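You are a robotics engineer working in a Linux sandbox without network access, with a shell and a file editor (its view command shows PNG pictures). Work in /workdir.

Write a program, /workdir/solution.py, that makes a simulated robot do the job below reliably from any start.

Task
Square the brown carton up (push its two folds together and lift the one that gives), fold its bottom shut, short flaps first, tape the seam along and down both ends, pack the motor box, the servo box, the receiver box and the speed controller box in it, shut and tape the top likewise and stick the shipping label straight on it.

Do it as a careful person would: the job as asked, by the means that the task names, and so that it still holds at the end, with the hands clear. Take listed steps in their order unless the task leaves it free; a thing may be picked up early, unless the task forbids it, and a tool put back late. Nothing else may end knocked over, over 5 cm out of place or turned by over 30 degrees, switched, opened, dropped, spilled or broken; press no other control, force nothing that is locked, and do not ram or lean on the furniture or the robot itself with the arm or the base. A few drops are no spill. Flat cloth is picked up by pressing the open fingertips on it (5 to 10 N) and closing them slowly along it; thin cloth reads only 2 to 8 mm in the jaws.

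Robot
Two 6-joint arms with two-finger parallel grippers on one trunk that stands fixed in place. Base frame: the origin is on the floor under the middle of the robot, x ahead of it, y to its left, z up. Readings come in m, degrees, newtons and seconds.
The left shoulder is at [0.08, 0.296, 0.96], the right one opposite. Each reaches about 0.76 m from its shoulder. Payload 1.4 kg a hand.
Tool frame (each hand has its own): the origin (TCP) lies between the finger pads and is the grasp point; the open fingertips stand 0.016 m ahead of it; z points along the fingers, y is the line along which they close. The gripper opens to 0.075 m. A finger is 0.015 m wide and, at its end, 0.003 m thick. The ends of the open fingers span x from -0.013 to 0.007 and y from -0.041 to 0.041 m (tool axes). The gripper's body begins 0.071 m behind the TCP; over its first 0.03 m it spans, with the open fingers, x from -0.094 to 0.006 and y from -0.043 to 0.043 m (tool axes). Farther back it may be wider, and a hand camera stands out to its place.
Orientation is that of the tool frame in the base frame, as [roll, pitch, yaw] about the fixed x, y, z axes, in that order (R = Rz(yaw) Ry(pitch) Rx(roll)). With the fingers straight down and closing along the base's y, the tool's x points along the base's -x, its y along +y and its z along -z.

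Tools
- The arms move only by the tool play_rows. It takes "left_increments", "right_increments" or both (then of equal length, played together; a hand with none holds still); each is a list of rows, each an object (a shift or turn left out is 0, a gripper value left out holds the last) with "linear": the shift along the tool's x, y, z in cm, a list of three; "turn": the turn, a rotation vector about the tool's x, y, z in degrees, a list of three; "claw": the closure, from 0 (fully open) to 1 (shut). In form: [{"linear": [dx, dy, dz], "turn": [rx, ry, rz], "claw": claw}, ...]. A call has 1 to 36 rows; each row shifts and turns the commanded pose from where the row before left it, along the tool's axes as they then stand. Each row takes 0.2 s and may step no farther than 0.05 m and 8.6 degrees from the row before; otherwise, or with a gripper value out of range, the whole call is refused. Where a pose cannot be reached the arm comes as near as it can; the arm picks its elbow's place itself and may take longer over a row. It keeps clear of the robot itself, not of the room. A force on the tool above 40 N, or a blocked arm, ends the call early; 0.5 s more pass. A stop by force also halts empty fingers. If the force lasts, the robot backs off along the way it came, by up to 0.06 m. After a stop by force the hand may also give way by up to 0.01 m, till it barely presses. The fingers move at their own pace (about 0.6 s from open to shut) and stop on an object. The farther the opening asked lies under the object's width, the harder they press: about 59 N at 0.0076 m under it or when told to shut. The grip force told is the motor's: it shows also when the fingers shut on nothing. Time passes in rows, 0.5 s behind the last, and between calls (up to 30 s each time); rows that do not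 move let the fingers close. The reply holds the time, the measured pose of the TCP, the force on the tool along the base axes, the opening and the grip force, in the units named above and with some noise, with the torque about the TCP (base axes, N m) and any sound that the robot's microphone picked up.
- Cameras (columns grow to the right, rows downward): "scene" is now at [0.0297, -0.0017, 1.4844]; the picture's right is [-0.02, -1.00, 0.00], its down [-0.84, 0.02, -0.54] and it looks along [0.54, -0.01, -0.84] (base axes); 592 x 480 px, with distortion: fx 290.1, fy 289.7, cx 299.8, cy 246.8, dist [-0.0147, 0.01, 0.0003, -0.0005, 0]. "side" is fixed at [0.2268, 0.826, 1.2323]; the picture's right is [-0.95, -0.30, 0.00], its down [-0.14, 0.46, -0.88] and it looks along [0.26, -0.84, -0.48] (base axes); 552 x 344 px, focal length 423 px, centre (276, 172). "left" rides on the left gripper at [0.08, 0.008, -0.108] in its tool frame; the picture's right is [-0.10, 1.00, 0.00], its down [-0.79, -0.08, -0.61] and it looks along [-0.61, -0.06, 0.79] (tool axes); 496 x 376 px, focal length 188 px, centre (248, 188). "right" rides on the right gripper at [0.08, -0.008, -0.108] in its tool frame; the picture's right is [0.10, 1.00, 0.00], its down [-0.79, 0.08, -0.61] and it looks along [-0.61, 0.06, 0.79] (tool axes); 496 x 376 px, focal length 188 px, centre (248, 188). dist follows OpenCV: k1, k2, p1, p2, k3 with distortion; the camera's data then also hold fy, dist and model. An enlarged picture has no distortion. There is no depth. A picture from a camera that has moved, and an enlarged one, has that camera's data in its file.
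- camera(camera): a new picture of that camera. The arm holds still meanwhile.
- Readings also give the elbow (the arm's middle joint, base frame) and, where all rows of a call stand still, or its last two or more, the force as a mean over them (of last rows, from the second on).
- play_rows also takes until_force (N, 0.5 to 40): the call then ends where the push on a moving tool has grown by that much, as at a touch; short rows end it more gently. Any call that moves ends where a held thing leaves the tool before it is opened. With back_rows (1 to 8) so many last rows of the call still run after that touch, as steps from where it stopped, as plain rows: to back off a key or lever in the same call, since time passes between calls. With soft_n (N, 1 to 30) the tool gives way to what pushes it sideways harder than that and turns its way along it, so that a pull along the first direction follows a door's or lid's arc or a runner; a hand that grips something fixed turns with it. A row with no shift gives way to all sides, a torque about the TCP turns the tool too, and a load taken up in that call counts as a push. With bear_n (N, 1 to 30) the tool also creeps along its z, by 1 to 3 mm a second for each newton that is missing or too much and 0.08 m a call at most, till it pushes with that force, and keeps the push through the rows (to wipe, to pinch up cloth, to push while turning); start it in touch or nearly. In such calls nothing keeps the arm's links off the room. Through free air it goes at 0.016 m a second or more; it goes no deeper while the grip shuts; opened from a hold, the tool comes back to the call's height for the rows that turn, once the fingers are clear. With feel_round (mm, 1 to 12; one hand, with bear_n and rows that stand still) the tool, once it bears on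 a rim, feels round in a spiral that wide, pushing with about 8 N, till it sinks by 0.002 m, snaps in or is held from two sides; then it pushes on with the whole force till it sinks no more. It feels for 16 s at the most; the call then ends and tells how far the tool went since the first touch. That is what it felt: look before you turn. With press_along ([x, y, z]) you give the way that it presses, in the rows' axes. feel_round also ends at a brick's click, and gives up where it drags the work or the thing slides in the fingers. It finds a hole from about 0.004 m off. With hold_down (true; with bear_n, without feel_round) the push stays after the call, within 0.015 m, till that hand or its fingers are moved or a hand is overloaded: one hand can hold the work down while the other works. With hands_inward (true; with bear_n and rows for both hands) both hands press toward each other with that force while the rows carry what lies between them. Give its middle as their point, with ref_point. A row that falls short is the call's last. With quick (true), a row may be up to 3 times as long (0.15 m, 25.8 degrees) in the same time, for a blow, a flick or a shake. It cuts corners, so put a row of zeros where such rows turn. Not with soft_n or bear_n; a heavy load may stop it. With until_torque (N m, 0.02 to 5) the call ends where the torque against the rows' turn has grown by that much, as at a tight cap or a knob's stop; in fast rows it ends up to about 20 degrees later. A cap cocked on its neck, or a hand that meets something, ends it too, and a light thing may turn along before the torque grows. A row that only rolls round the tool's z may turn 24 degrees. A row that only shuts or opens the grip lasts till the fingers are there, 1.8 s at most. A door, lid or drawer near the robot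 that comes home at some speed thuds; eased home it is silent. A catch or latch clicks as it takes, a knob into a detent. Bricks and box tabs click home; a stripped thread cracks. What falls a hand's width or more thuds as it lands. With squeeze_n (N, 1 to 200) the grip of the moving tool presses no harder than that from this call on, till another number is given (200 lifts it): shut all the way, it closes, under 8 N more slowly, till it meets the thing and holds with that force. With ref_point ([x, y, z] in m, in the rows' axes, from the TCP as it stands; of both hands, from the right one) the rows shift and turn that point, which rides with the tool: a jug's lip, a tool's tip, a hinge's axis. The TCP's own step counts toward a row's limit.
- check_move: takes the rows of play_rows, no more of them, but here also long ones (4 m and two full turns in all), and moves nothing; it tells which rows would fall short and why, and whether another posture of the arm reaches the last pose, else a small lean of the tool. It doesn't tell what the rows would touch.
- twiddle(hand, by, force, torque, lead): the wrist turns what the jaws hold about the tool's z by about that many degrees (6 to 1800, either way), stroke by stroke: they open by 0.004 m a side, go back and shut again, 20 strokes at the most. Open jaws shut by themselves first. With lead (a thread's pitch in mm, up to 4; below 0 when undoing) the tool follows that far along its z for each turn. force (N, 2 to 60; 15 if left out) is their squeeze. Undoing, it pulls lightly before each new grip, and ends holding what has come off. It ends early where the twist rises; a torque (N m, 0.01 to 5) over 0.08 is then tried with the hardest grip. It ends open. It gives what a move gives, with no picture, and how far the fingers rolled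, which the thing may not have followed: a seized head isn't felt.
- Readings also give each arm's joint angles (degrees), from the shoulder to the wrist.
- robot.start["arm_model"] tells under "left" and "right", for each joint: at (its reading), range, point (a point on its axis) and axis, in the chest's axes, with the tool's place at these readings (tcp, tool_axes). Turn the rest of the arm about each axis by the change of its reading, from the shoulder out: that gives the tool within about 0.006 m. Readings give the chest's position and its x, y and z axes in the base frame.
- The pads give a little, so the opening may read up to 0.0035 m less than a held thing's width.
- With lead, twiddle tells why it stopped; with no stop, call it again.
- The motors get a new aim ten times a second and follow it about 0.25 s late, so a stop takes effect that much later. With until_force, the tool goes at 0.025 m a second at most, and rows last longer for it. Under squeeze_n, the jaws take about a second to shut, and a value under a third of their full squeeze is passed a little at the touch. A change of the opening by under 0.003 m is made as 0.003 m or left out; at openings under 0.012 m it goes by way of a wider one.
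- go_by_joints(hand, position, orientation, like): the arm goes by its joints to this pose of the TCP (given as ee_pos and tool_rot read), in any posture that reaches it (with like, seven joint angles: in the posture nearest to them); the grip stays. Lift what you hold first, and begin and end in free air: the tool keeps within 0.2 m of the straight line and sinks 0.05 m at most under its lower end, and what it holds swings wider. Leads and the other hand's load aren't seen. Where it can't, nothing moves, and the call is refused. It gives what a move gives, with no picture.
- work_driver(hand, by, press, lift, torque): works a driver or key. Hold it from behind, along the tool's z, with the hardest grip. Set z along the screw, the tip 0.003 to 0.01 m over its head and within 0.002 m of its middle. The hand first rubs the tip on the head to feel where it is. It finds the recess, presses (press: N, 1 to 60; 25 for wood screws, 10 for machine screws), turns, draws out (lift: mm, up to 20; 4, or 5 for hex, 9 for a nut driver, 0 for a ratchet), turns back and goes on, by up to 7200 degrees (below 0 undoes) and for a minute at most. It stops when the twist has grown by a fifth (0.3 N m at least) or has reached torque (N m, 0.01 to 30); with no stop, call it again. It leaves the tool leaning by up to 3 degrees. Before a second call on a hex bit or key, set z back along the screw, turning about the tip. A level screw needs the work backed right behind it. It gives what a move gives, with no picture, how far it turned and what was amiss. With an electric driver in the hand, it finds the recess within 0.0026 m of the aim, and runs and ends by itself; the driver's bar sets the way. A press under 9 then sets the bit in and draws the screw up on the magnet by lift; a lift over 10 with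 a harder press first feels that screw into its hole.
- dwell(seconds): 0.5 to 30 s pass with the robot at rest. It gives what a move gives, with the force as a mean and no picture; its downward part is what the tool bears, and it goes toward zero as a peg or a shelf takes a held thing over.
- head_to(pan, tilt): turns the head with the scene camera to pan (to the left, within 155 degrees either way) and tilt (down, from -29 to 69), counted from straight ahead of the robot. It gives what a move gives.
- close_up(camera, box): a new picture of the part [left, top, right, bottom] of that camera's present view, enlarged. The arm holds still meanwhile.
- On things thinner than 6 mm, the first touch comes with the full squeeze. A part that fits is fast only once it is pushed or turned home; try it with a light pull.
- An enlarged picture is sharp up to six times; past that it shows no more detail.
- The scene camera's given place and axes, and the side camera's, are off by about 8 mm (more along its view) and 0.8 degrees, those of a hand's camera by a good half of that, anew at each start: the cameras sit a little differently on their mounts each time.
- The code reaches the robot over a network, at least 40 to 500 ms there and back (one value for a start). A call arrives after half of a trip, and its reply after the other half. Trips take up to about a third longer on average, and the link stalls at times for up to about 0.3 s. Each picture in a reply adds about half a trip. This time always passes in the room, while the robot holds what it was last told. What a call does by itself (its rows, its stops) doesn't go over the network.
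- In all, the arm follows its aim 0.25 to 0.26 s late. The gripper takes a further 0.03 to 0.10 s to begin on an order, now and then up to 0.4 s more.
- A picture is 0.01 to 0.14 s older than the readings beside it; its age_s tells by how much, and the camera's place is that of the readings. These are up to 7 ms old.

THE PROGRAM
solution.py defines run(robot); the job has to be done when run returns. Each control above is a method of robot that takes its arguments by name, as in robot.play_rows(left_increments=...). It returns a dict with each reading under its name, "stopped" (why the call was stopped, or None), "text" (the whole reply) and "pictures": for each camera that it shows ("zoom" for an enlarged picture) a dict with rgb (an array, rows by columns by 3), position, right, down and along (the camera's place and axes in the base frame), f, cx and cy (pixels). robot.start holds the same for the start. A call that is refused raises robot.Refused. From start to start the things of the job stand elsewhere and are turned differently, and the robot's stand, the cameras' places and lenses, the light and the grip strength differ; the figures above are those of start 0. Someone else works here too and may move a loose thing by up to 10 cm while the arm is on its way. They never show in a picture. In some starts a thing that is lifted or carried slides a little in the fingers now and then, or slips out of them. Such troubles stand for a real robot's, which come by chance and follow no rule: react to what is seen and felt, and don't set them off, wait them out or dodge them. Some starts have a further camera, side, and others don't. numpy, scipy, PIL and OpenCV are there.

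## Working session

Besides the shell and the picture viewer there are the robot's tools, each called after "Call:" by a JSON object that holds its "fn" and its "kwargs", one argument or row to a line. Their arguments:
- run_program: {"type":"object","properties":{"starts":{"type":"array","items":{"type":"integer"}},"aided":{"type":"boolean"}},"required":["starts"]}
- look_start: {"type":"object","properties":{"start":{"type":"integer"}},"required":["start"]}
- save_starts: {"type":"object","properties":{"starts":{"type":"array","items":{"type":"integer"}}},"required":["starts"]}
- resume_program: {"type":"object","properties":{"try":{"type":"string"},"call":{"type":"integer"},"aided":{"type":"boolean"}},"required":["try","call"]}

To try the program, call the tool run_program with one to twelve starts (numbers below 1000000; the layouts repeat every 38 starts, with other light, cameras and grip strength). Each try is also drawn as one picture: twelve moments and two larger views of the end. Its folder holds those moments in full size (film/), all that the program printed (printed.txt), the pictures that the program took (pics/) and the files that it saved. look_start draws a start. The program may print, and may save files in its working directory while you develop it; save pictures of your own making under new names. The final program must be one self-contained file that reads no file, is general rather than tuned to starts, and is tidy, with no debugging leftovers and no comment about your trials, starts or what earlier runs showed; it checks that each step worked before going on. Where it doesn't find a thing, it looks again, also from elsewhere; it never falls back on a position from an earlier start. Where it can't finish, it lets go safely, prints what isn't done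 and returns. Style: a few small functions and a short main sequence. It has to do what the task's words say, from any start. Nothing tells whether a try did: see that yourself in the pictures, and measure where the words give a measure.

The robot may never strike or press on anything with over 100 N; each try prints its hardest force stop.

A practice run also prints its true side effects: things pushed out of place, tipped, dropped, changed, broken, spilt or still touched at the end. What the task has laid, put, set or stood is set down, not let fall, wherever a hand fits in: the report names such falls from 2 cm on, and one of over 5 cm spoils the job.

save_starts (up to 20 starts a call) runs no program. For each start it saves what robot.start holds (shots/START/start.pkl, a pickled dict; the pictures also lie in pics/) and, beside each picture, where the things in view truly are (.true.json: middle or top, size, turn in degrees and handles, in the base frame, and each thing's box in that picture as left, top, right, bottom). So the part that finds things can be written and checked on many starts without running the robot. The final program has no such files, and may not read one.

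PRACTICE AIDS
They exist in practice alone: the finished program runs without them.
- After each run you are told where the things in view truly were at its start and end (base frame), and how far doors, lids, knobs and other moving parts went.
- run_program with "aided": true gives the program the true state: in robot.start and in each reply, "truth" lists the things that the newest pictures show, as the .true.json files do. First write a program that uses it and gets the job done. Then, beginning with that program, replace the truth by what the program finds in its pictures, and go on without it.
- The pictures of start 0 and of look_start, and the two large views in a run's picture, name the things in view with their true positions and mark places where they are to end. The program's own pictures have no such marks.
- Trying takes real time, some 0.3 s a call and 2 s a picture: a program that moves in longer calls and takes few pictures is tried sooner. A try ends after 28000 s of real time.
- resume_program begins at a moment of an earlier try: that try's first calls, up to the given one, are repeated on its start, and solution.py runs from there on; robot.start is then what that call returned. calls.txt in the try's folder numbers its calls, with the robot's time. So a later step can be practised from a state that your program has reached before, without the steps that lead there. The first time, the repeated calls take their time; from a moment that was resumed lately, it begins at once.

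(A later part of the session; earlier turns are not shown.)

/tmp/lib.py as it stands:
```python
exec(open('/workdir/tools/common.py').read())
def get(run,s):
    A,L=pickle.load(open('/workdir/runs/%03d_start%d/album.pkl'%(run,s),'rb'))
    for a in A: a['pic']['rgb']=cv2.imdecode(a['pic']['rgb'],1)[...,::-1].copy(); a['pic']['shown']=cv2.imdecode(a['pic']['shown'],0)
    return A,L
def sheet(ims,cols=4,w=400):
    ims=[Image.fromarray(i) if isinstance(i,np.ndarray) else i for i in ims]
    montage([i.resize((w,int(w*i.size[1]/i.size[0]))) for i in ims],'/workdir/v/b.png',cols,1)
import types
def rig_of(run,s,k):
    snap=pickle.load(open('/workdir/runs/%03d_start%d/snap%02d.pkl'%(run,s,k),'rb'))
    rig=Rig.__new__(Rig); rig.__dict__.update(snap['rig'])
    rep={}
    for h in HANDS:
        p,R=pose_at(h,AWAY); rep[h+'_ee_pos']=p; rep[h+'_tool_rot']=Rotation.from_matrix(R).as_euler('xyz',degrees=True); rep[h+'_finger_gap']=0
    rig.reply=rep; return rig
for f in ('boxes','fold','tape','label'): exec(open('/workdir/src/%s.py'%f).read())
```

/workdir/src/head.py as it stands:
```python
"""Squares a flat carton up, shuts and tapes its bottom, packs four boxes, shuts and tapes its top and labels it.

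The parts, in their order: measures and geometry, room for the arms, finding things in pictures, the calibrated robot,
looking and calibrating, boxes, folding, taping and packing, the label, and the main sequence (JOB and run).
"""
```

```bash
cd /workdir; cat /tmp/dry.out | cut -c1-220; cat final.sh; wc -l src/*.py; grep -n "Slerp" -r src tools /tmp/lib.py
```

```text
1 calls 370 cpu 9 4 tape_seam:arms -5(start_strip/roll_tape) tape_seam:arms -7(start_strip/roll_tape)
0 calls 384 cpu 13 5 lay_strai:fixed -2(lay_straight/drag_flat) tape_seam:arms -5(start_strip/roll_tape) tape_seam:arms -7(start_strip/roll_tape)
2 calls 365 cpu 10 4 tape_seam:arms -4(start_strip/roll_tape) tape_seam:arms -6(start_strip/roll_tape)
3 calls 351 cpu 8 3 tape_seam:arms -5(start_strip/roll_tape) tape_seam:arms -7(start_strip/roll_tape)
#!/bin/bash
cd /workdir; cat src/head.py src/base.py src/body.py src/see.py src/carton.py src/rig.py src/look.py src/boxes.py src/fold.py src/tape.py src/label.py src/steps.py > ${1:-solution.py}
python3 -m py_compile ${1:-solution.py} && wc -l ${1:-solution.py}
   152 src/base.py
    85 src/body.py
   209 src/boxes.py
    33 src/carton.py
    76 src/dev.py
   119 src/dev_old.py
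   374 src/fold.py
   130 src/harness.py
     5 src/head.py
    90 src/label.py
   220 src/look.py
   191 src/rig.py
   299 src/see.py
    34 src/steps.py
   351 src/tape.py
    75 src/vision0.py
  2443 total
src/base.py:10:from scipy.spatial.transform import Rotation, Slerp
```

```bash
cd /workdir; sed -i 's/import Rotation, Slerp/import Rotation/' src/base.py; cat src/head.py src/base.py src/body.py src/carton.py src/rig.py src/steps.py
```

```text
"""Squares a flat carton up, shuts and tapes its bottom, packs four boxes, shuts and tapes its top and labels it.

The parts, in their order: measures and geometry, room for the arms, finding things in pictures, the calibrated robot,
looking and calibrating, boxes, folding, taping and packing, the label, and the main sequence (JOB and run).
"""
import copy
import functools
import itertools

import numpy as np
import cv2
from scipy.optimize import least_squares, minimize
from scipy.spatial import cKDTree
from scipy.spatial.distance import cdist
from scipy.spatial.transform import Rotation

TABLE = 0.72
HANDS = ("left", "right")
OTHER = {"left": "right", "right": "left"}
SIDE = {"left": 1.0, "right": -1.0}
X, Y, Z = np.eye(3)
DOWN = np.diag([-1.0, 1.0, -1.0])
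CUBE = np.array([(i, j, k) for i in (-1, 1) for j in (-1, 1) for k in (-1, 1)], float)
# name: half sizes, and colours as hue, its spread, least saturation and least brightness (orange turns yellow in glare)
BOXES = {"motor box": ((0.028, 0.026, 0.019), (221, 22, 0.3, 0.1)),
         "servo box": ((0.0375, 0.0225, 0.015), (358, 13, 0.45, 0.1)),
         "receiver box": ((0.040, 0.024, 0.012), (280, 35, 0.25, 0.1)),
         "speed controller box": ((0.045, 0.025, 0.014), (21, 10, 0.64, 0.46), (30, 9, 0.62, 0.97), (36, 9, 0.54, 0.99))}
# where each box goes in the carton (across and along), and how far from its middle it is held
SLOTS = {"speed controller box": (-0.031, 0.052, -0.016), "servo box": (0.031, 0.06, -0.017),
         "receiver box": (-0.031, -0.049, 0.027), "motor box": (0.031, -0.021, 0.011)}
LABEL = np.array([0.057, 0.038, 0.0])
FEEDER_TOP = 0.795
# the height of the upper long flaps' hinges, bottom up (roll 90) and upright (270)
HINGE = {90: 0.897, 270: 0.823}
# the contrast under which an edge counts less, and what an edge costs that the picture does not show
FAINT, UNSEEN = 0.02, 0.06
# the tape gun, in axes at its roller: x from the handle to the roller, y toward the roll
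HUB_PLACE = np.array([-0.105, 0.061, 0.0])
GUN_BLOCKS = np.array([((-0.105, 0.061, 0), (0.062, 0.062, 0.03)), ((-0.225, 0.033, 0), (0.062, 0.0105, 0.016)), ((-0.02, 0.02, 0), (0.04, 0.045, 0.03))])
GUN_BALLS = np.array([(0, 0, z, 0.014) for z in (-0.015, 0, 0.015)] + [(-0.04, 0.02, 0, 0.029)] + [(x, 0.033, 0, 0.02) for x in (-0.18, -0.22, -0.25, -0.28)]
                     + [(-0.105 + 0.035 * np.cos(t), 0.061 + 0.035 * np.sin(t), 0, 0.029) for t in np.arange(0, 6.2, 0.785)])
OPEN = 0.075
# the squeeze for the card boxes, which a full one would crush
GENTLE, FULL = 15, 200
TIP = np.array([0.0005, 0.0, 0.0155])
FINGER = np.array([(x, y, z) for xs, thick, z in (((-0.0048, 0.0058), 0.0021, 0.015), ((-0.0267, 0.006), 0.0066, -0.01))
                   for x in xs for y in (0.0004, 0.0004 + thick)])
STIFFNESS = np.array([350.0, 400, 350, 14, 14, 12])
FLEX = np.array([0, -0.055, -0.008, -0.5, 0, 0])
JOINT_LOW = np.array([-148.0, -88, 22, -88, 2, -118])
JOINT_HIGH = np.array([173.0, 118, 175, 88, 178, 118])
CAMERA_DOUBT = np.array([0.6, 0.6, 0.6, 6, 6, 6])
ARM_DOUBT = np.array([0.7, 0.7, 0.7, 2.5, 2.5, 2.5, 8, 8, 8])
# a usual working posture, and how far the tool then lies from its reading, in millimetres
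USUAL, USUAL_SHIFT = np.array([14.0, 43, 92, 45, 90, 14]), np.array([2.0, 0, -1])
# postures: out of the head camera's way, and those in which the fingertips stand out against the table
AWAY = np.array([-85.0, 0, 95, 80, 90, 0])
SHOWN = [(2, 44, 91, 38, 39, 53), (15, 57, 70, 75, 54, 14), (35, 34, 65, 72, 68, 1), (2, 47, 91, 54, 17, 7),
         (14, -13, 145, -6, 33, -61), (4, 6, 139, -16, 31, 41), (-1, 14, 149, -34, 23, 55), (14, 45, 71, 64, 83, 89),
         (79, 44, 83, 16, 168, -41), (75, 65, 62, 9, 157, -47), (59, 58, 109, -67, 143, -106), (71, 21, 139, -8, 163, -81)]


class Trouble(Exception):
    """A step could not be done."""


def sind(degrees):
    return np.sin(np.radians(degrees))


def cosd(degrees):
    return np.cos(np.radians(degrees))


def vec(*a):
    return np.array(a, float)


def unit(v):
    return np.asarray(v, float) / np.linalg.norm(v)


def rot(axis, degrees):
    return Rotation.from_rotvec(np.multiply.outer(np.radians(degrees), unit(axis))).as_matrix()


def turn_of(R):
    return Rotation.from_matrix(R).as_rotvec(degrees=True)


def heading(v):
    return np.degrees(np.arctan2(v[1], v[0]))


def wrap(a, period=360.0):
    return (a + period / 2) % period - period / 2


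def frame(z, x=None, y=None):
    """Tool orientation with the fingers along z and its x (or y) axis as near as possible to the one given."""
    z = unit(z)
    if x is None:
        x = np.cross(y, z)
    x = unit(x - (x @ z) * z)
    return np.column_stack([x, np.cross(z, x), z])


def leaning(toward, tilt, roll):
    """Tool orientation with the fingers down and the wrist tilted toward a compass direction."""
    return rot(rot(Z, toward) @ Y, tilt) @ rot(Z, roll) @ DOWN


def joints_for(hand, p, R):
    """The six joint angles for a tool pose; the arm is stretched out when it is too far."""
    s = SIDE[hand]
    w = p - 0.1663 * R[:, 2] - 0.044 * R[:, 0] - vec(0.06, 0.3 * s, 0.96)
    pan = np.degrees(np.arctan2(w[1], w[0]))
    local = rot(Z, -pan) @ R
    swing = np.degrees(np.arcsin(np.clip(local[1, 2], -1, 1)))
    pitch = np.arctan2(-local[2, 2], local[0, 2])
    rest = (rot(Y, np.degrees(pitch)) @ rot(Z, swing)).T @ local
    roll = np.degrees(np.arctan2(rest[2, 1], rest[1, 1]))
    r, h = np.hypot(w[0], w[1]) - 0.02 - 0.074 * np.cos(pitch), w[2] + 0.074 * np.sin(pitch)
    upper, fore = 0.264, np.hypot(0.245, 0.06)
    bend = np.arccos(np.clip((r * r + h * h - upper ** 2 - fore ** 2) / (2 * upper * fore), -1, 1))
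    shoulder = np.degrees(np.arctan2(r, h) - np.arctan2(fore * np.sin(bend), upper + fore * np.cos(bend)))
    elbow = np.degrees(bend + np.arctan2(0.06, 0.245))
    return vec(-s * pan, shoulder, elbow, np.degrees(pitch) - shoulder - elbow + 90, 90 + s * swing, -s * roll)


def margin(q):
    """Degrees left to the nearest limit of a joint."""
    return min((q - JOINT_LOW).min(), (JOINT_HIGH - q).min())


def leeway(postures):
    """The reach that the arm has left, a degree to a joint's limit counting as 4 mm."""
    return min(0.004 * margin(postures), 0.516 * (cosd(4) - cosd((postures[:, 2].min() - 13.8) / 2)))


def links(hand, q):
    """Origins and axes of the upper arm, the forearm, the wrist link and the tool, for one or many postures."""
    s, q = SIDE[hand], np.transpose(q)
    plane = rot(Z, -s * q[0])
    upper = plane @ rot(Y, q[1])
    fore = upper @ rot(Y, q[2] - 90)
    link = fore @ rot(Y, q[3])
    R = link @ rot(Z, s * (q[4] - 90)) @ rot(Y, 90) @ rot(Z, -s * q[5])
    elbow = vec(0.06, 0.3 * s, 0.96) + plane @ (0.02 * X) + upper @ (0.264 * Z)
    knuckle = elbow + fore @ vec(0.245, 0, 0.06)
    wrist = knuckle + link @ (0.074 * X)
    return (elbow, upper), (knuckle, fore), (wrist, link), (wrist + R @ vec(0.044, 0, 0.1663), R)


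def pose_at(hand, q):
    return links(hand, q)[-1]


LEVEL = np.eye(3)
TABLE_BLOCK = vec(0.6, 0.1, 0.36), LEVEL, vec(0.5, 0.8, 0.36)
FIXED = [(vec(0.04, 0, 0.5), LEVEL, vec(0.123, 0.44, 0.358)), (vec(-0.06, 0, 1.2), LEVEL, vec(0.04, 0.04, 0.4)),
         (vec(0.045, 0.3, 0.9), LEVEL, vec(0.062, 0.062, 0.052)), (vec(0.045, -0.3, 0.9), LEVEL, vec(0.062, 0.062, 0.052)),
         (vec(1.1, 0, 1.0), LEVEL, vec(0.2, 1.0, 0.5))]


def side_bench(front, right):
    """Blocks for the higher bench beyond the table's right edge and for what stands on it."""
    return [(vec(front + back + 0.4, right - aside - 0.4, (top + 0.87) / 2), LEVEL, vec(0.4, 0.4, (top - 0.87) / 2))
            for back, aside, top in ((0.175, 0.012, 0.93), (0.26, 0.02, 1.1), (0.16, 0.17, 1.5))]


UNKNOWN = [(vec(0.6, 0.1, 0.38), LEVEL, vec(0.45, 0.8, 0.385)), (vec(0.6, 0.5, 0.4), LEVEL, vec(0.28, 0.3, 0.4)),
           (vec(0.8, 0.05, 0.85), LEVEL, vec(0.18, 0.4, 0.13)), *side_bench(0.2, -0.38)]


def arm_balls(hand, q, gap=0.0, load=()):
    """The arm in one or many postures as balls (x, y, z, radius), fingers first, with what it holds last."""
    tool = [(-0.003, y * (gap / 2 + 0.002), 0.010, 0.006) for y in (-1, 1)]
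    tool += [(x, y * (gap / 2 + 0.003), z, 0.010) for y in (-1, 1)
             for x, z in ((-0.005, -0.008), (-0.004, -0.03), (-0.024, -0.03), (-0.004, -0.055), (-0.03, -0.055), (-0.052, -0.055))]
    tool += [(x, y, -0.086, 0.017) for x in (-0.011, -0.044, -0.077) for y in (-0.028, 0, 0.028)]
    tool += [(-0.044, 0, z, 0.033) for z in (-0.115, -0.14, -0.166)]
    tool += [(0.02, 0, -0.125, 0.008), (0.05, 0, -0.122, 0.008), (0.088, 0, -0.118, 0.02)]
    wrist = [(0, 0, 0.062, 0.038), (-0.04, 0, 0.045, 0.035), (-0.074, 0, 0, 0.045)]
    fore = [(-t, 0, 0, 0.04) for t in (0.05, 0.1, 0.15, 0.2)]
    upper = [(0, 0, 0, 0.05), (0, 0, -0.08, 0.045)]
    frames = links(hand, np.atleast_2d(q))
    balls = []
    for k, local in ((3, tool), (2, wrist), (1, fore), (0, upper), (3, load)):
        (p, R), local = frames[k], np.reshape(local, (-1, 4))
        middles = p[:, None] + local[:, :3] @ R.transpose(0, 2, 1)
        balls.append(np.concatenate([middles, np.broadcast_to(local[:, 3:], middles.shape[:2] + (1,))], axis=2))
    return np.concatenate(balls, axis=1)


def clearance(balls, blocks, others=None):
    """For each posture, the least distance from its balls to any block (middle, axes, half sizes) or other ball."""
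    least = np.ones(balls.shape[:-1])
    for middle, axes, half in blocks:
        out = np.abs((balls[..., :3] - middle) @ axes) - half
        least = np.minimum(least, np.linalg.norm(np.maximum(out, 0), axis=-1) + np.minimum(out.max(axis=-1), 0))
    if others is not None:
        apart = cdist(balls[..., :3].reshape(-1, 3), others[:, :3]) - others[:, 3]
        least = np.minimum(least, apart.min(axis=1).reshape(least.shape))
    return (least - balls[..., 3]).min(axis=-1)


def stride(a, b, step=2.0):
    return np.linspace(a, b, int(np.abs(b - a).max() / step) + 2)


def find_route(start, goal, room, keep=0.025):
    """Postures from start to goal, joined by straight lines in the joints, along which room(postures) stays clear."""
    ends = np.array([start, goal])
    tight = np.minimum(room(ends) - 0.002, keep)

    def free(a, b):
        way = stride(a, b)
        need = np.min([t + 0.0008 * np.abs(way - end).max(axis=1) for t, end in zip(tight, ends)], axis=0)
        return (room(way) >= np.minimum(need, keep)).all()
    if free(start, goal):
        return [start, goal]
    dice = np.random.default_rng(0)
    trees = [[start]], [[goal]]
    for turn in range(1500):
        grown, other = trees[turn % 2], trees[1 - turn % 2]
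        aim = np.clip(start + (goal - start) * dice.uniform() + dice.normal(0, 15 + turn / 25, 6), JOINT_LOW + 8, JOINT_HIGH - 8)
        way = min(grown, key=lambda w: np.linalg.norm(w[-1] - aim))
        aim = way[-1] + (aim - way[-1]) * min(1, 30 / np.linalg.norm(aim - way[-1]))
        if not free(way[-1], aim):
            continue
        grown.append(way + [aim])
        back = min(other, key=lambda w: np.linalg.norm(w[-1] - aim))
        if free(aim, back[-1]):
            way = (way + [aim] + back[::-1])[::1 - 2 * (turn % 2)]
            short, k = [start], 0
            while k < len(way) - 1:
                k = next(j for j in range(len(way) - 1, k, -1) if j == k + 1 or free(way[k], way[j]))
                short.append(way[k])
            return short
    raise Trouble("no free way for the arm")


def carton_axes(yaw, roll):
    """Columns: along the seam, toward the bottom end, and across. Roll 0 lies with the bottom end to the seam's left."""
    return rot(Z, yaw) @ rot(X, roll)


def carton_panels(x, roll):
    """The four walls, the four bottom flaps and the four top flaps, long ones first, for place, yaw, shear and flap angles."""
    s, u, w = carton_axes(x[2], roll).T
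    d = sind(x[3]) * w - cosd(x[3]) * s
    middle = vec(x[0], x[1], TABLE + {90: 0.1265, 270: 0.0525}.get(roll, 0.0035 + 0.075 * sind(x[3])))
    sides = [(k * 0.075 * d, s, 0.105, k * w, 0.0505) for k in (-1, 1)] + [(k * 0.105 * s, d, 0.075, k * np.cross(u, d), 0.047) for k in (-1, 1)]
    walls = [(middle + m + 0.00175 * out, half * t, high * u) for m, t, half, out, high in sides]
    flaps = []
    for (end, (m, t, half, out, high)), angle in zip(itertools.product((1, -1), sides), x[4:]):
        leaf = 0.0378 * (end * u * cosd(angle) - out * sind(angle))
        flaps.append((middle + m + 0.00175 * out + end * high * u + leaf, (half - 0.003) * t, leaf))
    return np.array(walls + flaps)


def spot_shear(pic, x):
    """The shear of the lying carton whose upper wall is at x, from the dark, dashed cut edges of its near short flaps."""
    grey = np.log(cv2.GaussianBlur(np.float32(pic["rgb"].mean(axis=2)), (0, 0), 0.6) + 15)
    s, drop = rot(Z, x[2]) @ X, sind(x[3]) * Z
    rim = vec(*x[:2], TABLE + 0.0035) + 0.15 * drop - 0.1226 * np.cross(s, Z)
    aside = np.array([end + play + step for step in (-0.004, 0, 0.004) for end in (-0.1068, 0.1068) for play in (-0.002, 0, 0.002)])

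    def score(shear):
        points = rim + np.outer(np.linspace(0.04, 0.145, 106), cosd(shear) * s - drop) + aside[:, None, None] * s
        left, on, right = np.split(cv2.remap(grey, np.float32(project(pic, points) - 0.5), None, cv2.INTER_LINEAR), 3)
        return np.abs(on[:, 4:] - on[:, :-4]).mean() + ((left + right) / 2 - on).mean()
    return max(np.arange(36.0, 116), key=score)


def between(a, b, t):
    return a[0] + (b[0] - a[0]) * t, a[1] @ Rotation.from_rotvec(t * turn_of(a[1].T @ b[1]), degrees=True).as_matrix()


def jacobian(hand, q, point):
    """How a point of the tool (in tool axes) shifts for each joint's turn, in metres a radian."""
    def place(q):
        p, R = pose_at(hand, q)
        return p + R @ point
    return np.column_stack([place(q + 0.01 * d) - place(q) for d in np.eye(6)]) / np.radians(0.01)


def nudged(hand, pose, by):
    """A pose after the joints have turned by so many degrees."""
    q = joints_for(hand, *pose)
    p, R = pose_at(hand, q + by)
    return pose[0] + p - pose_at(hand, q)[0], R


def loaded(hand, pose, force, point=TIP):
    """The aim that leaves the soft arm at this pose while it pushes with this force."""
    if not np.any(force):
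        return pose
    return nudged(hand, pose, np.degrees(jacobian(hand, joints_for(hand, *pose), point).T @ force / STIFFNESS))


def at(place, R, point=TIP):
    """The tool pose that brings a point of the tool to a place."""
    return place - R @ point, R


def up(pose, by):
    return pose[0] + by * Z, pose[1]


def drawn_back(pose, by):
    return pose[0] - by * pose[1][:, 2], pose[1]


def sag(hand, q):
    """How far the links give under their own weight, as degrees in each joint."""
    (elbow, _), (knuckle, _), (wrist, _), (p, R) = links(hand, q + np.vstack([np.zeros(6), 0.01 * np.eye(6)]))
    energy = (5.9 * (p + R @ vec(-0.035, 0, -0.1)) + 4.4 * wrist + 9.8 * knuckle + 11.8 * elbow)[:, 2]
    return FLEX * (energy[1:] - energy[0]) / np.radians(0.01)


def true_pose(hand, q, error):
    """Where the tool is for a posture (with its sag), given the joints' zero errors and the arm's shift in millimetres."""
    p, R = pose_at(hand, q + error[:6])
    return p + error[6:] / 1000, R


def remounted(pic, error, read=(np.zeros(3), LEVEL), true=(np.zeros(3), LEVEL)):
    """A picture whose camera is corrected for the error of its mount (degrees, millimetres) and of the hand that bears it."""
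    turn = true[1] @ Rotation.from_rotvec(error[:3], degrees=True).as_matrix() @ read[1].T
    position = true[0] + true[1] @ (read[1].T @ (vec(*pic["position"]) - read[0]) + error[3:] / 1000)
    return dict(pic, position=position, **{key: turn @ pic[key] for key in ("right", "down", "along")})


class Rig:
    """The robot, with its poses and pictures corrected by the calibration, and what it knows of the things round it."""

    def __init__(self, robot):
        self.robot, self.reply, self.view = robot, robot.start, None
        self.error = {hand: np.zeros(9) for hand in HANDS}
        self.mount = {camera: np.zeros(6) for camera in HANDS + ("scene",)}
        self.sent = {hand: self.read(hand) for hand in HANDS}
        self.seen, self.things, self.load = {}, {"table": [TABLE_BLOCK]}, {hand: () for hand in HANDS}
        self.edges = self.carton = self.roll = self.station = self.seam = self.home = self.rest = None
        self.taken, self.heard, self.ready = {}, "", False
        self.weight = {hand: (0.0, TIP) for hand in HANDS}

    def read(self, hand):
        return vec(*self.reply[hand + "_ee_pos"]), Rotation.from_euler("xyz", self.reply[hand + "_tool_rot"], degrees=True).as_matrix()

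    def posture(self, hand, pose):
        q = joints_for(hand, *pose)
        return q + sag(hand, q)

    def joints(self, hand, pose):
        """The joint readings (and the sag) that go with a true pose."""
        return joints_for(hand, pose[0] - self.error[hand][6:] / 1000, pose[1]) - self.error[hand][:6]

    def pose(self, hand):
        return true_pose(hand, self.posture(hand, self.read(hand)), self.error[hand])

    def aim(self, hand):
        pose = true_pose(hand, self.posture(hand, self.sent[hand]), self.error[hand])
        return loaded(hand, pose, -self.weight[hand][0] * Z, self.weight[hand][1])

    def order(self, hand, pose):
        q = self.joints(hand, loaded(hand, pose, self.weight[hand][0] * Z, self.weight[hand][1]))
        if margin(q) < -5:
            raise Trouble("the %s hand cannot reach %s" % (hand, pose[0].round(2)))
        return pose_at(hand, q - sag(hand, q))

    def tip(self, hand):
        p, R = self.pose(hand)
        return p + R @ TIP

    def force(self, hand):
        return vec(*self.reply[hand + "_contact_force"])

    def gap(self, hand):
        return self.reply[hand + "_finger_gap"]

    def move(self, ways, step=0.035, turn=7.0, claw=None, **options):
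        """Leads one or both hands through way points, in step with each other. Tells whether it ran to the end."""
        count = max(len(way) for way in ways.values())
        ways = {hand: [self.sent[hand]] + [self.order(hand, way[min(k, len(way) - 1)]) for k in range(count)] for hand, way in ways.items()}
        poses = {hand: [] for hand in ways}
        for k in range(count):
            rows = int(np.ceil(max([1.0] + [max(np.linalg.norm(w[k + 1][0] - w[k][0]) / step,
                                                np.linalg.norm(turn_of(w[k][1].T @ w[k + 1][1])) / turn) for w in ways.values()])))
            for hand, w in ways.items():
                poses[hand] += [between(w[k], w[k + 1], (i + 1) / rows) for i in range(rows)]
        for first in range(0, len(poses[hand]), 36):
            call, before = {}, dict(self.sent)
            for hand in ways:
                call[hand + "_increments"] = rows = []
                for p, R in poses[hand][first:first + 36]:
                    p0, R0 = self.sent[hand]
                    rows.append({"linear": (100 * R0.T @ (p - p0)).tolist(), "turn": turn_of(R0.T @ R).tolist()})
                    if claw is not None:
                        rows[-1]["claw"] = float(claw)
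                    self.sent[hand] = p, R
            try:
                self.reply = self.robot.play_rows(**call, **options)
            except self.robot.Refused as refusal:
                self.sent = before
                raise Trouble("a move was refused (%s)" % refusal)
            self.heard += "".join(self.reply["text"].partition("heard:")[2].splitlines()[:1])
            if self.reply["stopped"] or "out of reach" in self.reply["text"]:
                self.sent.update({hand: self.read(hand) for hand in (HANDS if self.reply["stopped"] else ways)})
                return False
        return True

    def settle(self, goals):
        """Makes up for what the joints' friction has left of the way to a pose in free air."""
        return self.move({hand: [nudged(hand, self.aim(hand), self.joints(hand, goal) - self.joints(hand, self.pose(hand)))] for hand, goal in goals.items()})

    def grip(self, hand, opening, **options):
        return self.move({hand: [self.aim(hand)]}, claw=1 - opening / OPEN, **options)

    def balls(self, hand, q=None, gap=None):
        q = self.joints(hand, self.pose(hand)) if q is None else q
        balls = arm_balls(hand, q + self.error[hand][:6], self.gap(hand) if gap is None else gap, self.load[hand])
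        return balls + np.r_[self.error[hand][6:] / 1000, 0]

    def room(self, hand, gap=None, but=()):
        """A function that tells how much room the arm has in given postures, with all else as it stands now."""
        other = self.balls(OTHER[hand])[0] + (0, 0, 0, 0.012)
        blocks = FIXED + [block for name, parts in self.things.items() if name not in but for block in parts]
        return lambda q: clearance(self.balls(hand, q, gap), blocks, None if OTHER[hand] in but else other)

    def ease(self, hand, poses, gap=None, but=()):
        """The least room or reach that the arm has left in these poses."""
        postures = np.array([self.joints(hand, pose) for pose in poses])
        spare = leeway(postures)
        return spare if spare < 0 else min(spare, self.room(hand, gap, but)(postures).min())

    def route(self, hand, goal, gap=None):
        self.order(hand, goal)
        way = find_route(self.joints(hand, self.aim(hand)), self.joints(hand, goal), self.room(hand, max(self.gap(hand), gap or 0)))
        return [true_pose(hand, q, self.error[hand]) for a, b in zip(way, way[1:]) for q in stride(a, b, 6.0)[1:]]

    def travel(self, hand, goal, then=(), opening=None):
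        """Takes a hand through free air to a pose, and straight on through further ones."""
        claw = None if opening is None else 1 - opening / OPEN
        way = self.route(hand, goal, opening) + list(then)
        if not self.move({hand: way}, step=0.045, turn=8.0, claw=claw):
            raise Trouble("the %s arm was stopped on its way" % hand)
        if np.linalg.norm(self.pose(hand)[0] - way[-1][0]) > 0.007 and not self.weight[hand][0]:
            self.sent[hand] = self.order(hand, self.pose(hand))
            self.move({hand: way[-1:]})

    def picture(self, camera, place=None, half=None):
        """A new picture, enlarged round a place if one is given, with a mask of what the arms leave to be seen."""
        if place is None:
            pic = self.robot.camera(camera=camera)["pictures"][camera]
        else:
            box = frame_round(self.view if camera == "scene" else self.picture(camera), place, half)
            pic = self.robot.close_up(camera=camera, box=box.tolist())["pictures"]["zoom"]
        pic = remounted(pic, self.mount[camera], *([] if camera == "scene" else [self.read(camera), self.pose(camera)]))
        pic["shown"] = np.ones(pic["rgb"].shape[:2], np.uint8)
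        for ball in np.concatenate([self.balls(hand)[0] for hand in HANDS]):
            if pixel_size(pic, ball[:3]) * pic["f"] > 0.04 + ball[3]:
                cv2.circle(pic["shown"], np.int32(project(pic, ball[:3])[0]).tolist(), int((ball[3] + 0.003) / pixel_size(pic, ball[:3])), 0, -1)
        return pic


def get_ready(rig):
    persist(rig, lambda: rig.ready, lambda: calibrate(rig), "the things on the table are not to be found", 2)


def wind_up(rig):
    """Lets go of everything, puts the tape gun back and takes the hands away, as far as that can be done."""
    for step in (let_go, return_gun, park):
        try:
            step(rig)
        except Trouble as trouble:
            print("Not tidied up, since %s." % trouble)


JOB = {"find the things and make room": (get_ready, clear_table),
       "square the carton up": (lay_straight, square_up, stand_up),
       "shut and tape the bottom": (fold_short_flaps, ready_gun, fold_long_flaps, tape_seam),
       "pack the four boxes": (turn_upright, spread_short_flaps, spread_long_flaps, pack),
       "shut and tape the top": (fold_short_flaps, fold_long_flaps, tape_seam, return_gun),
       "stick the label on": (label_carton,)}


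def run(robot):
    rig, left = Rig(robot), list(JOB)
    try:
        for steps in JOB.values():
            for step in steps:
                step(rig)
            left.pop(0)
        print("The carton is packed, taped and labelled.")
    except Exception as trouble:
        print("Stopped, since %s. Not done: %s." % (trouble, "; ".join(left)))
        wind_up(rig)
```

```bash
cd /workdir; cat src/tape.py
```

```text
# the grip for taping, with the hand's camera toward the roll
TAPING = rot(Y, -10) @ rot(Z, 180)


def gun_grip(gun, grip=TAPING):
    """The hand's pose on the gun's handle, in a grip given as its turn against the gun."""
    roller, axes = gun
    return roller + axes @ vec(-0.21, 0.033, -0.004), axes @ grip @ DOWN


def in_hand(points, grip=TAPING):
    """Points of the gun in the axes of the hand that holds it."""
    p, R = gun_grip((np.zeros(3), LEVEL), grip)
    return (points - p) @ R


def gun_ease(rig, guns, grip):
    return rig.ease("left", [up(gun_grip(gun, grip), height) for gun in guns for height in (0.01, 0.1)], 0.06, ["tape gun", "right", "table"])


def moving_grip(rig, *guns):
    """The grip with the most room at all these places of the gun."""
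    return max([rot(Y, -lean) for lean in range(0, 51, 5)] + [TAPING], key=lambda grip: min(gun_ease(rig, guns, grip), 0.03))


def gun_balls(grip=TAPING):
    return np.column_stack([in_hand(GUN_BALLS[:, :3], grip), GUN_BALLS[:, 3]])


def take_gun(rig, grip):
    park(rig, ["left"])
    gun = find(rig, "tape gun")
    rig.travel("left", up(gun_grip(gun, grip), 0.07), opening=0.06)
    gun = spot_handle(rig.picture("left"), gun)
    if gun is None:
        raise Trouble("the tape gun has been moved")
    pose = gun_grip(gun, grip)
    pick_up(rig, "left", "tape gun", pose, gun_balls(grip), 0.021, FULL)
    rig.home = rig.home or gun
    rig.weight["left"] = 4.0, in_hand(vec(-0.125, 0.04, 0), grip)
    must(rig, {"left": [up(pose, 0.1)]}, step=0.02)


def put_gun(rig, gun, grip):
    set_down(rig, "left", gun_grip(gun, grip))
    note(rig, "tape gun", gun)


def gun_rests(rig, home):
    """Places for the gun at which the hand can take it either way round, the handiest first."""
    front, _, left = rig.edges
    others = rig.things["feeder"] + rig.things["card"] + [(vec(*rig.station, TABLE), LEVEL, vec(0.3, 0.2, 0.1))]
    others += [block for name in BOXES for block in rig.things.get(name, ())]
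    for spot, turn in itertools.product(table_spots(rig, vec(0.36, 0.42), 0.05), (0, -10, 10)):
        axes = rot(Z, heading(spot - vec(0.06, 0.3, 0)) + 85 + turn)
        gun = spot + 0.029 * Z - axes @ vec(-0.21, 0.033, 0), axes
        hub = gun[0] + axes @ HUB_PLACE
        if hub[0] > front + 0.065 and hub[1] < left - 0.09 and clearance(np.column_stack([gun[0] + GUN_BALLS[:, :3] @ axes.T, GUN_BALLS[:, 3]]), others) > 0.015:
            if gun_ease(rig, [gun], TAPING) > 0.02 and gun_ease(rig, [gun, home], moving_grip(rig, gun, home)) > 0.004:
                yield gun


def move_gun(rig, goal, slack):
    def there():
        park(rig)
        roller, axes = find(rig, "tape gun")
        return np.linalg.norm(roller - goal[0] + (axes - goal[1]) @ HUB_PLACE) < slack and np.linalg.norm(turn_of(axes.T @ goal[1])) < 10

    def act():
        grip = moving_grip(rig, rig.seen["tape gun"], goal)
        take_gun(rig, grip)
        put_gun(rig, goal, grip)
    persist(rig, there, act, "the tape gun does not come to its place")


def ready_gun(rig):
    """Lays the gun across, so that the hand can take it in the turned grip."""
    park(rig)
    rig.rest = next(gun_rests(rig, find(rig, "tape gun")), None)
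    if rig.rest is None:
        raise Trouble("there is no room to turn the tape gun")
    move_gun(rig, rig.rest, 0.03)


def return_gun(rig):
    if rig.home:
        move_gun(rig, rig.home, 0.03)


def holding(rig, height, down=0.0, back=0.0, dip=0.0):
    """The right hand's aim with its open fingers on both long flaps, near the far end. dip: how far the left finger is turned down."""
    top, s, n = stance(rig, HINGE[rig.roll] + 0.007)
    lean = rot(Z, -122) @ s
    R = frame(-Z * cosd(70) - lean * sind(70), x=lean) @ rot(Z, -dip)
    return loaded("right", at(top + 0.058 * s - 0.008 * n + height * Z, R), -down * Z - back * s)


def hold_flaps(rig):
    """Presses the long flaps shut, the left one first, lest a fingertip get under it."""
    rig.travel("right", holding(rig, 0.085, dip=12), opening=OPEN)
    expect_flaps(rig, 0, 90)
    must(rig, {"right": [holding(rig, 0.06, dip=12), holding(rig, 0.03, 4, dip=12), holding(rig, 0.012, 7, dip=10), holding(rig, 0.003, 10), holding(rig, 0, 15, 4)]}, step=0.02)
    follow_carton(rig, 0.03)


def roller_at(rig, along, height, tilt, ahead=0.0, down=0.0):
    """The left hand's aim for the gun's roller at a place by the seam, pushing ahead and down."""
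    top, s, n = stance(rig, HINGE[rig.roll] + 0.002)
    nose = -Z * cosd(tilt) - s * sind(tilt)
    gun = top + along * s + height * Z, np.column_stack([nose, np.cross(nose, n), -n])
    return loaded("left", gun_grip(gun), ahead * s - down * Z, in_hand(np.zeros(3)))


def taping_room(rig, place, yaw):
    """The least room that the carton, the arms and the gun would have while taping at a place."""
    trial, fixed, rooms = copy.copy(rig), FIXED + rig.things["feeder"] + rig.things["card"], []
    for trial.roll in HINGE:
        trial.carton = np.r_[place, yaw, 90, np.zeros(8)]
        points = (-0.15, -0.02, -8), (-0.14, -0.04, -8), (-0.118, 0.022, -8), (0.135, -0.008, 55), (0.118, -0.06, 55), (0.16, -0.06, 35)
        left = np.array([joints_for("left", *roller_at(trial, *point)) for point in points])
        right = np.array([joints_for("right", *pose) for pose in (holding(trial, 0), holding(trial, 0.085), long_tip(trial, "right", 0, 0.07, 0.038))])
        balls, (middle, s, n) = arm_balls("left", left, 0.02, gun_balls()), stance(trial, TABLE + 0.05)
        rooms += [clearance(balls, fixed).min(), clearance(balls[:3], [], arm_balls("right", right, OPEN)[0]).min() - 0.022, 2 * leeway(left), 2 * leeway(right),
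                  clearance(np.r_[middle, 0.12][None], fixed)]
    return min(rooms)


def choose_station(rig):
    """Settles where the carton stands while it is shut and taped, and the heading of its seam."""
    near = max(0.405, rig.edges[0] + 0.068)
    trials = [(vec(x, y), yaw) for x in np.arange(near, max(near, 0.44) + 0.001, 0.007) for y in np.arange(0, 0.09, 0.02) for yaw in range(28, 43, 2)]
    rig.station, rig.seam = max(trials, key=lambda trial: taping_room(rig, *trial))


def roller_place(rig):
    """Where the roller is: along the seam, across it and over it."""
    (p, R), (top, s, n) = rig.pose("left"), stance(rig, HINGE[rig.roll] + 0.002)
    return (p + R @ in_hand(np.zeros(3)) - top) @ np.column_stack([s, n, Z])


def roll_tape(rig, shift, *legs):
    """Leads the roller along legs of way points, shifted along and across the seam, and steers it back onto the seam after each."""
    def aim(along, height, tilt, *push):
        # at the end of its reach, the hand holds the gun more upright
        for less in range(0, 11, 2):
            p, R = roller_at(rig, along + shift[0], height, tilt - less, *push)
            pose = p + shift[1] * stance(rig)[2], R
            if tilt < 45 or leeway(rig.joints("left", pose)[None]) > 0.004:
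                break
        return pose
    for leg in legs:
        rig.move({"left": [aim(*point) for point in leg]}, step=0.009, turn=5)
        shift[1] -= np.clip(0.7 * roller_place(rig)[1], -0.008, 0.008)


def clamp(rig, back, height, ahead=0.0, down=0.0):
    """The right hand's aim with one finger on the taped seam and the other behind the near end wall."""
    top, s, n = stance(rig, HINGE[rig.roll] + 0.002)
    R = frame(s * sind(30) - Z * cosd(30), x=n)
    point = TIP + 0.039 * np.sign(R[:, 1] @ s) * Y
    return loaded("right", at(top - (0.0464 + back) * s + height * Z, R, point), ahead * s - down * Z, point)


def start_strip(rig, shift):
    """Rolls the tape up the near end and onto the held flaps, and takes the holding hand away. Tells whether it has taken."""
    p, R = roller_at(rig, -0.15, -0.02, -8)
    rig.travel("left", (p - 0.05 * stance(rig)[2], R))
    must(rig, {"left": [(p, R)]}, step=0.015)
    rig.heard = ""
    roll_tape(rig, shift, [(-0.14, -0.04, -8)], [(-0.116, -0.04, -8, 5)])
    shift[0] = np.clip(roller_place(rig)[0] + 0.12, -0.01, 0.025)
    # the strip breaks if the roller leaves the wall short of the edge, or comes down far beyond it
    roll_tape(rig, shift, [(-0.12, -0.04, -8, 5.5), (-0.12, -0.025, -8, 6.5), (-0.12, -0.004, -8, 6.5)],
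              [(-0.12, 0.004, -8, 4.5), (-0.12, 0.012, -8, 3), (-0.114, 0.024, -8, 1), (-0.096, 0.024, -6)])
    for height in (0.034, 0.044):
        if roller_place(rig)[0] < shift[0] - 0.107:
            roll_tape(rig, shift, [(-0.092, height, -6)])
    roll_tape(rig, shift, [(-0.094, 0.012, -6, 0, 2)])
    if roller_place(rig)[0] < shift[0] - 0.106:
        return False
    roll_tape(rig, shift, [(-0.091, 0.012, -6, 0, 9.5)], [(-0.063, 0.012, -2, 0, 9.5)])
    p, R = holding(rig, 0.05)
    must(rig, {"right": [(p, R), (p + 0.015 * Z + 0.12 * rot(Z, -22) @ stance(rig)[2], R)]})
    return rig.heard.count("rip") > 2 and "snap" not in rig.heard


def lay_strip(rig, shift):
    """Rolls the tape along the seam till the roller drops over the far edge, while the right hand keeps the carton from sliding."""
    roll_tape(rig, shift, [(-0.005, 0.012, 8, 0, 9.5)], [(0.055, 0.012, 25, 0, 8)])
    follow_carton(rig, 0.03)
    rig.travel("right", clamp(rig, 0.02, 0.03))
    rig.move({"right": [clamp(rig, 0.01, 0.005), clamp(rig, 0, 0, 0, 10)]}, step=0.01)
    roll_tape(rig, shift, [(0.075, 0.012, 38, 0, 5), (0.085, 0.012, 47, 0, 2)])
    edge, _, level = roller_place(rig)
    for along in np.arange(0.112, 0.16, 0.006):
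        roll_tape(rig, shift, [(along, level - 0.022, 49)])
        ahead, _, height = roller_place(rig)
        if height < level - 0.013:
            break
        if height > level - 0.005:
            edge = ahead
    shift[0] = np.clip(edge + 0.019, ahead - 0.02, ahead - 0.002) - 0.12


def end_strip(rig, shift):
    """Rolls the tape down the far end, where the blade cuts it as the gun is tilted."""
    rig.move({"right": [clamp(rig, 0, 0, 4, 10)]})
    rig.heard = ""
    roll_tape(rig, shift, [(0.12, -0.012, 52), (0.12, -0.012, 52, -5)])
    for _ in range(2):
        if "rip" not in rig.heard:
            shift[0] -= 0.005
            roll_tape(rig, shift, [(0.12, -0.012, 52, -5)])
    roll_tape(rig, shift, [(0.12, -0.03, 54, -5), (0.12, -0.061, 55, -5)])
    for tilt in (45, 35, 28, 21):
        if "snap" not in rig.heard:
            roll_tape(rig, shift, [(0.12, -0.061, tilt, -5)])
    roll_tape(rig, shift, [(0.125, -0.06, 38), (0.145, -0.055, 38)])
    rig.move({"right": [clamp(rig, 0, 0, 0, 5), clamp(rig, 0.01, 0.03), clamp(rig, 0.03, 0.06)]})


def run_tape(rig):
    move_gun(rig, rig.rest, 0.04)
    if bare_seam(rig) > 7:
        fold_long_flaps(rig)
    move_carton(rig, rig.station, rig.seam)
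    take_gun(rig, TAPING)
    if follow_carton(rig, 0.11) > 0.012:
        raise Trouble("the carton has been moved")
    hold_flaps(rig)
    shift = np.zeros(2)
    if start_strip(rig, shift):
        lay_strip(rig, shift)
        end_strip(rig, shift)
    else:
        rig.move({"left": [up(rig.pose("left"), 0.03), roller_at(rig, -0.15, 0.04, -8)]}, step=0.02)
        rig.move({"right": [up(rig.pose("right"), 0.07)]})
        expect_flaps(rig, 0, 55)
    park(rig, ["right"])
    put_gun(rig, rig.rest, TAPING)


def bare_spots(rig, pic, line):
    """At how many places of a line the colour is no redder, fuller or glossier than that of the card on either side."""
    def colour(aside):
        u, v = np.clip(project(pic, line + np.multiply.outer((-aside, aside), stance(rig)[2])[:, None]).astype(int), 0, np.array(pic["shown"].shape[::-1]) - 1).T
        return colours(pic["rgb"])[:, v, u] * vec(-0.025, 1, 2)[:, None, None]
    return (np.maximum(colour(0.005).min(axis=2) - colour(0.04).max(axis=2), 0).sum(axis=0) < 0.115).sum()


def tail(rig, end):
    """Places down the near (-1) or the far (1) end of the carton that the tape should cover."""
    top, s, _ = stance(rig, HINGE[rig.roll] + 0.002)
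    return [top + 0.109 * end * s - depth * Z for depth in (0.012, 0.018, 0.024)]


def bare_seam(rig):
    """At how many of fifteen places along the seam and down the near end the head sees no tape."""
    find_carton(rig)
    top, s, _ = stance(rig, HINGE[rig.roll] + 0.002)
    return bare_spots(rig, rig.picture("scene", top, 0.2), [top + along * s for along in np.linspace(-0.095, 0.095, 12)] + tail(rig, -1))


def far_end_picture(rig):
    """The end that the head cannot see, through the left hand's open fingers."""
    top, s, _ = stance(rig, HINGE[rig.roll])

    def view(turn, tilt):
        way = rig.carton[2] + turn
        return top + 0.11 * s + 0.085 * rot(Z, way) @ X + 0.065 * Z, leaning(180, tilt, way + 180)
    turn, tilt = max(itertools.product(range(30, 61, 5), range(0, 41, 10)), key=lambda v: min(rig.ease("left", [view(*v)], OPEN), 0.025) - (v[0] + v[1]) / 1e4)
    rig.travel("left", view(turn, tilt), opening=OPEN)
    return rig.picture("left", top + 0.11 * s, 0.1)


def taped(rig):
    """Whether the tape shows along the seam and down both ends."""
    return bare_seam(rig) <= 1 and bare_spots(rig, far_end_picture(rig), tail(rig, 1)) <= 1


def tape_seam(rig):
    persist(rig, lambda: taped(rig), lambda: run_tape(rig), "the tape does not hold", 5)


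def turn_upright(rig):
    roll_to(rig, 180, rolling_place(rig) + (0.03, 0))
    roll_to(rig, 270, packing_place(rig))
    move_carton(rig, packing_place(rig), 90)


def packing_place(rig):
    return vec(max(0.38, rig.edges[0] + 0.065), 0.0)


def slot_grip(name):
    """The lean and the offset with which a box is held for its place in the carton."""
    _, where, along = SLOTS[name]
    return 6 + 150 * (where + along), along, 0


def slot_way(rig, name, shift=0.0):
    """The right hand's poses from over the carton down to a box's place in it."""
    floor, s, n = stance(rig, TABLE + 0.0075)
    (lane, where, _), (lean, along, _), half = SLOTS[name], slot_grip(name), rig.seen[name][2]
    poses = []
    for height, out, extra in ((0.19, 1, 18 - lean), (0.12, 1, (18 - lean) / 4), (0.075, 1, 0), (0.048, 0.15, 0), (0.004, 0, 0)):
        axes = rot(Z, rig.carton[2]) @ rot(X, -9 if lane > 0 else 7 * (1 - out)) @ rot(Y, -extra)
        middle = floor + (half[2] + height) * Z + (lane + out * (0.008 - 0.75 * lane)) * n + (where + shift - out * (where + along - 0.015) * (out == 1 or where > 0)) * s
        poses.append(box_grip((middle, axes, half), lean, along))
    return poses


def in_carton(rig, name):
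    """Whether the right hand's camera sees a box of this colour in the carton."""
    floor, s, n = stance(rig, TABLE + 0.02)
    rig.travel("right", slot_way(rig, name)[0])
    pic = rig.picture("right", floor, 0.16)
    inside = covered(pic, project(pic, floor + CUBE * (0.103, 0.073, 0.015) @ np.array([s, n, Z])))
    return (coloured(pic, *BOXES[name][1]) & inside).sum() * pixel_size(pic, floor) ** 2 > 0.0006


def pack_box(rig, name):
    def grip(block):
        return best_grip(rig, "right", name, block, [slot_grip(name)])
    flap_angles(rig, 2, -90, 30)
    for _ in range(2):
        if not grip(find(rig, name)):
            shift_box(rig, name, [("right", vec(0.36, -0.34), grip)])
            park(rig)
    if not grip(rig.seen[name]):
        raise Trouble("the %s cannot be taken" % name)
    take_box(rig, "right", name, *grip(rig.seen[name]))
    rig.travel("right", slot_way(rig, name)[0])
    slide = check_hold(rig, "right", name, *slot_grip(name)[:2], 0.013)
    way = slot_way(rig, name, -slide)
    must(rig, {"right": way[1:-1]}, step=0.015)
    for shift in (0, -0.008, 0.008):
        over, place = slot_way(rig, name, shift - slide)[-2:]
        rig.move({"right": [over]})
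        rig.move({"right": [place]}, step=0.01, until_force=14)
        if rig.pose("right")[0][2] < place[0][2] + 0.008:
            break
    release(rig, "right", 0.011)
    rig.move({"right": way[-2::-1]}, step=0.025)


def pack(rig):
    for name in SLOTS:
        persist(rig, lambda: in_carton(rig, name), lambda: pack_box(rig, name), "the %s does not get into the carton" % name)
```

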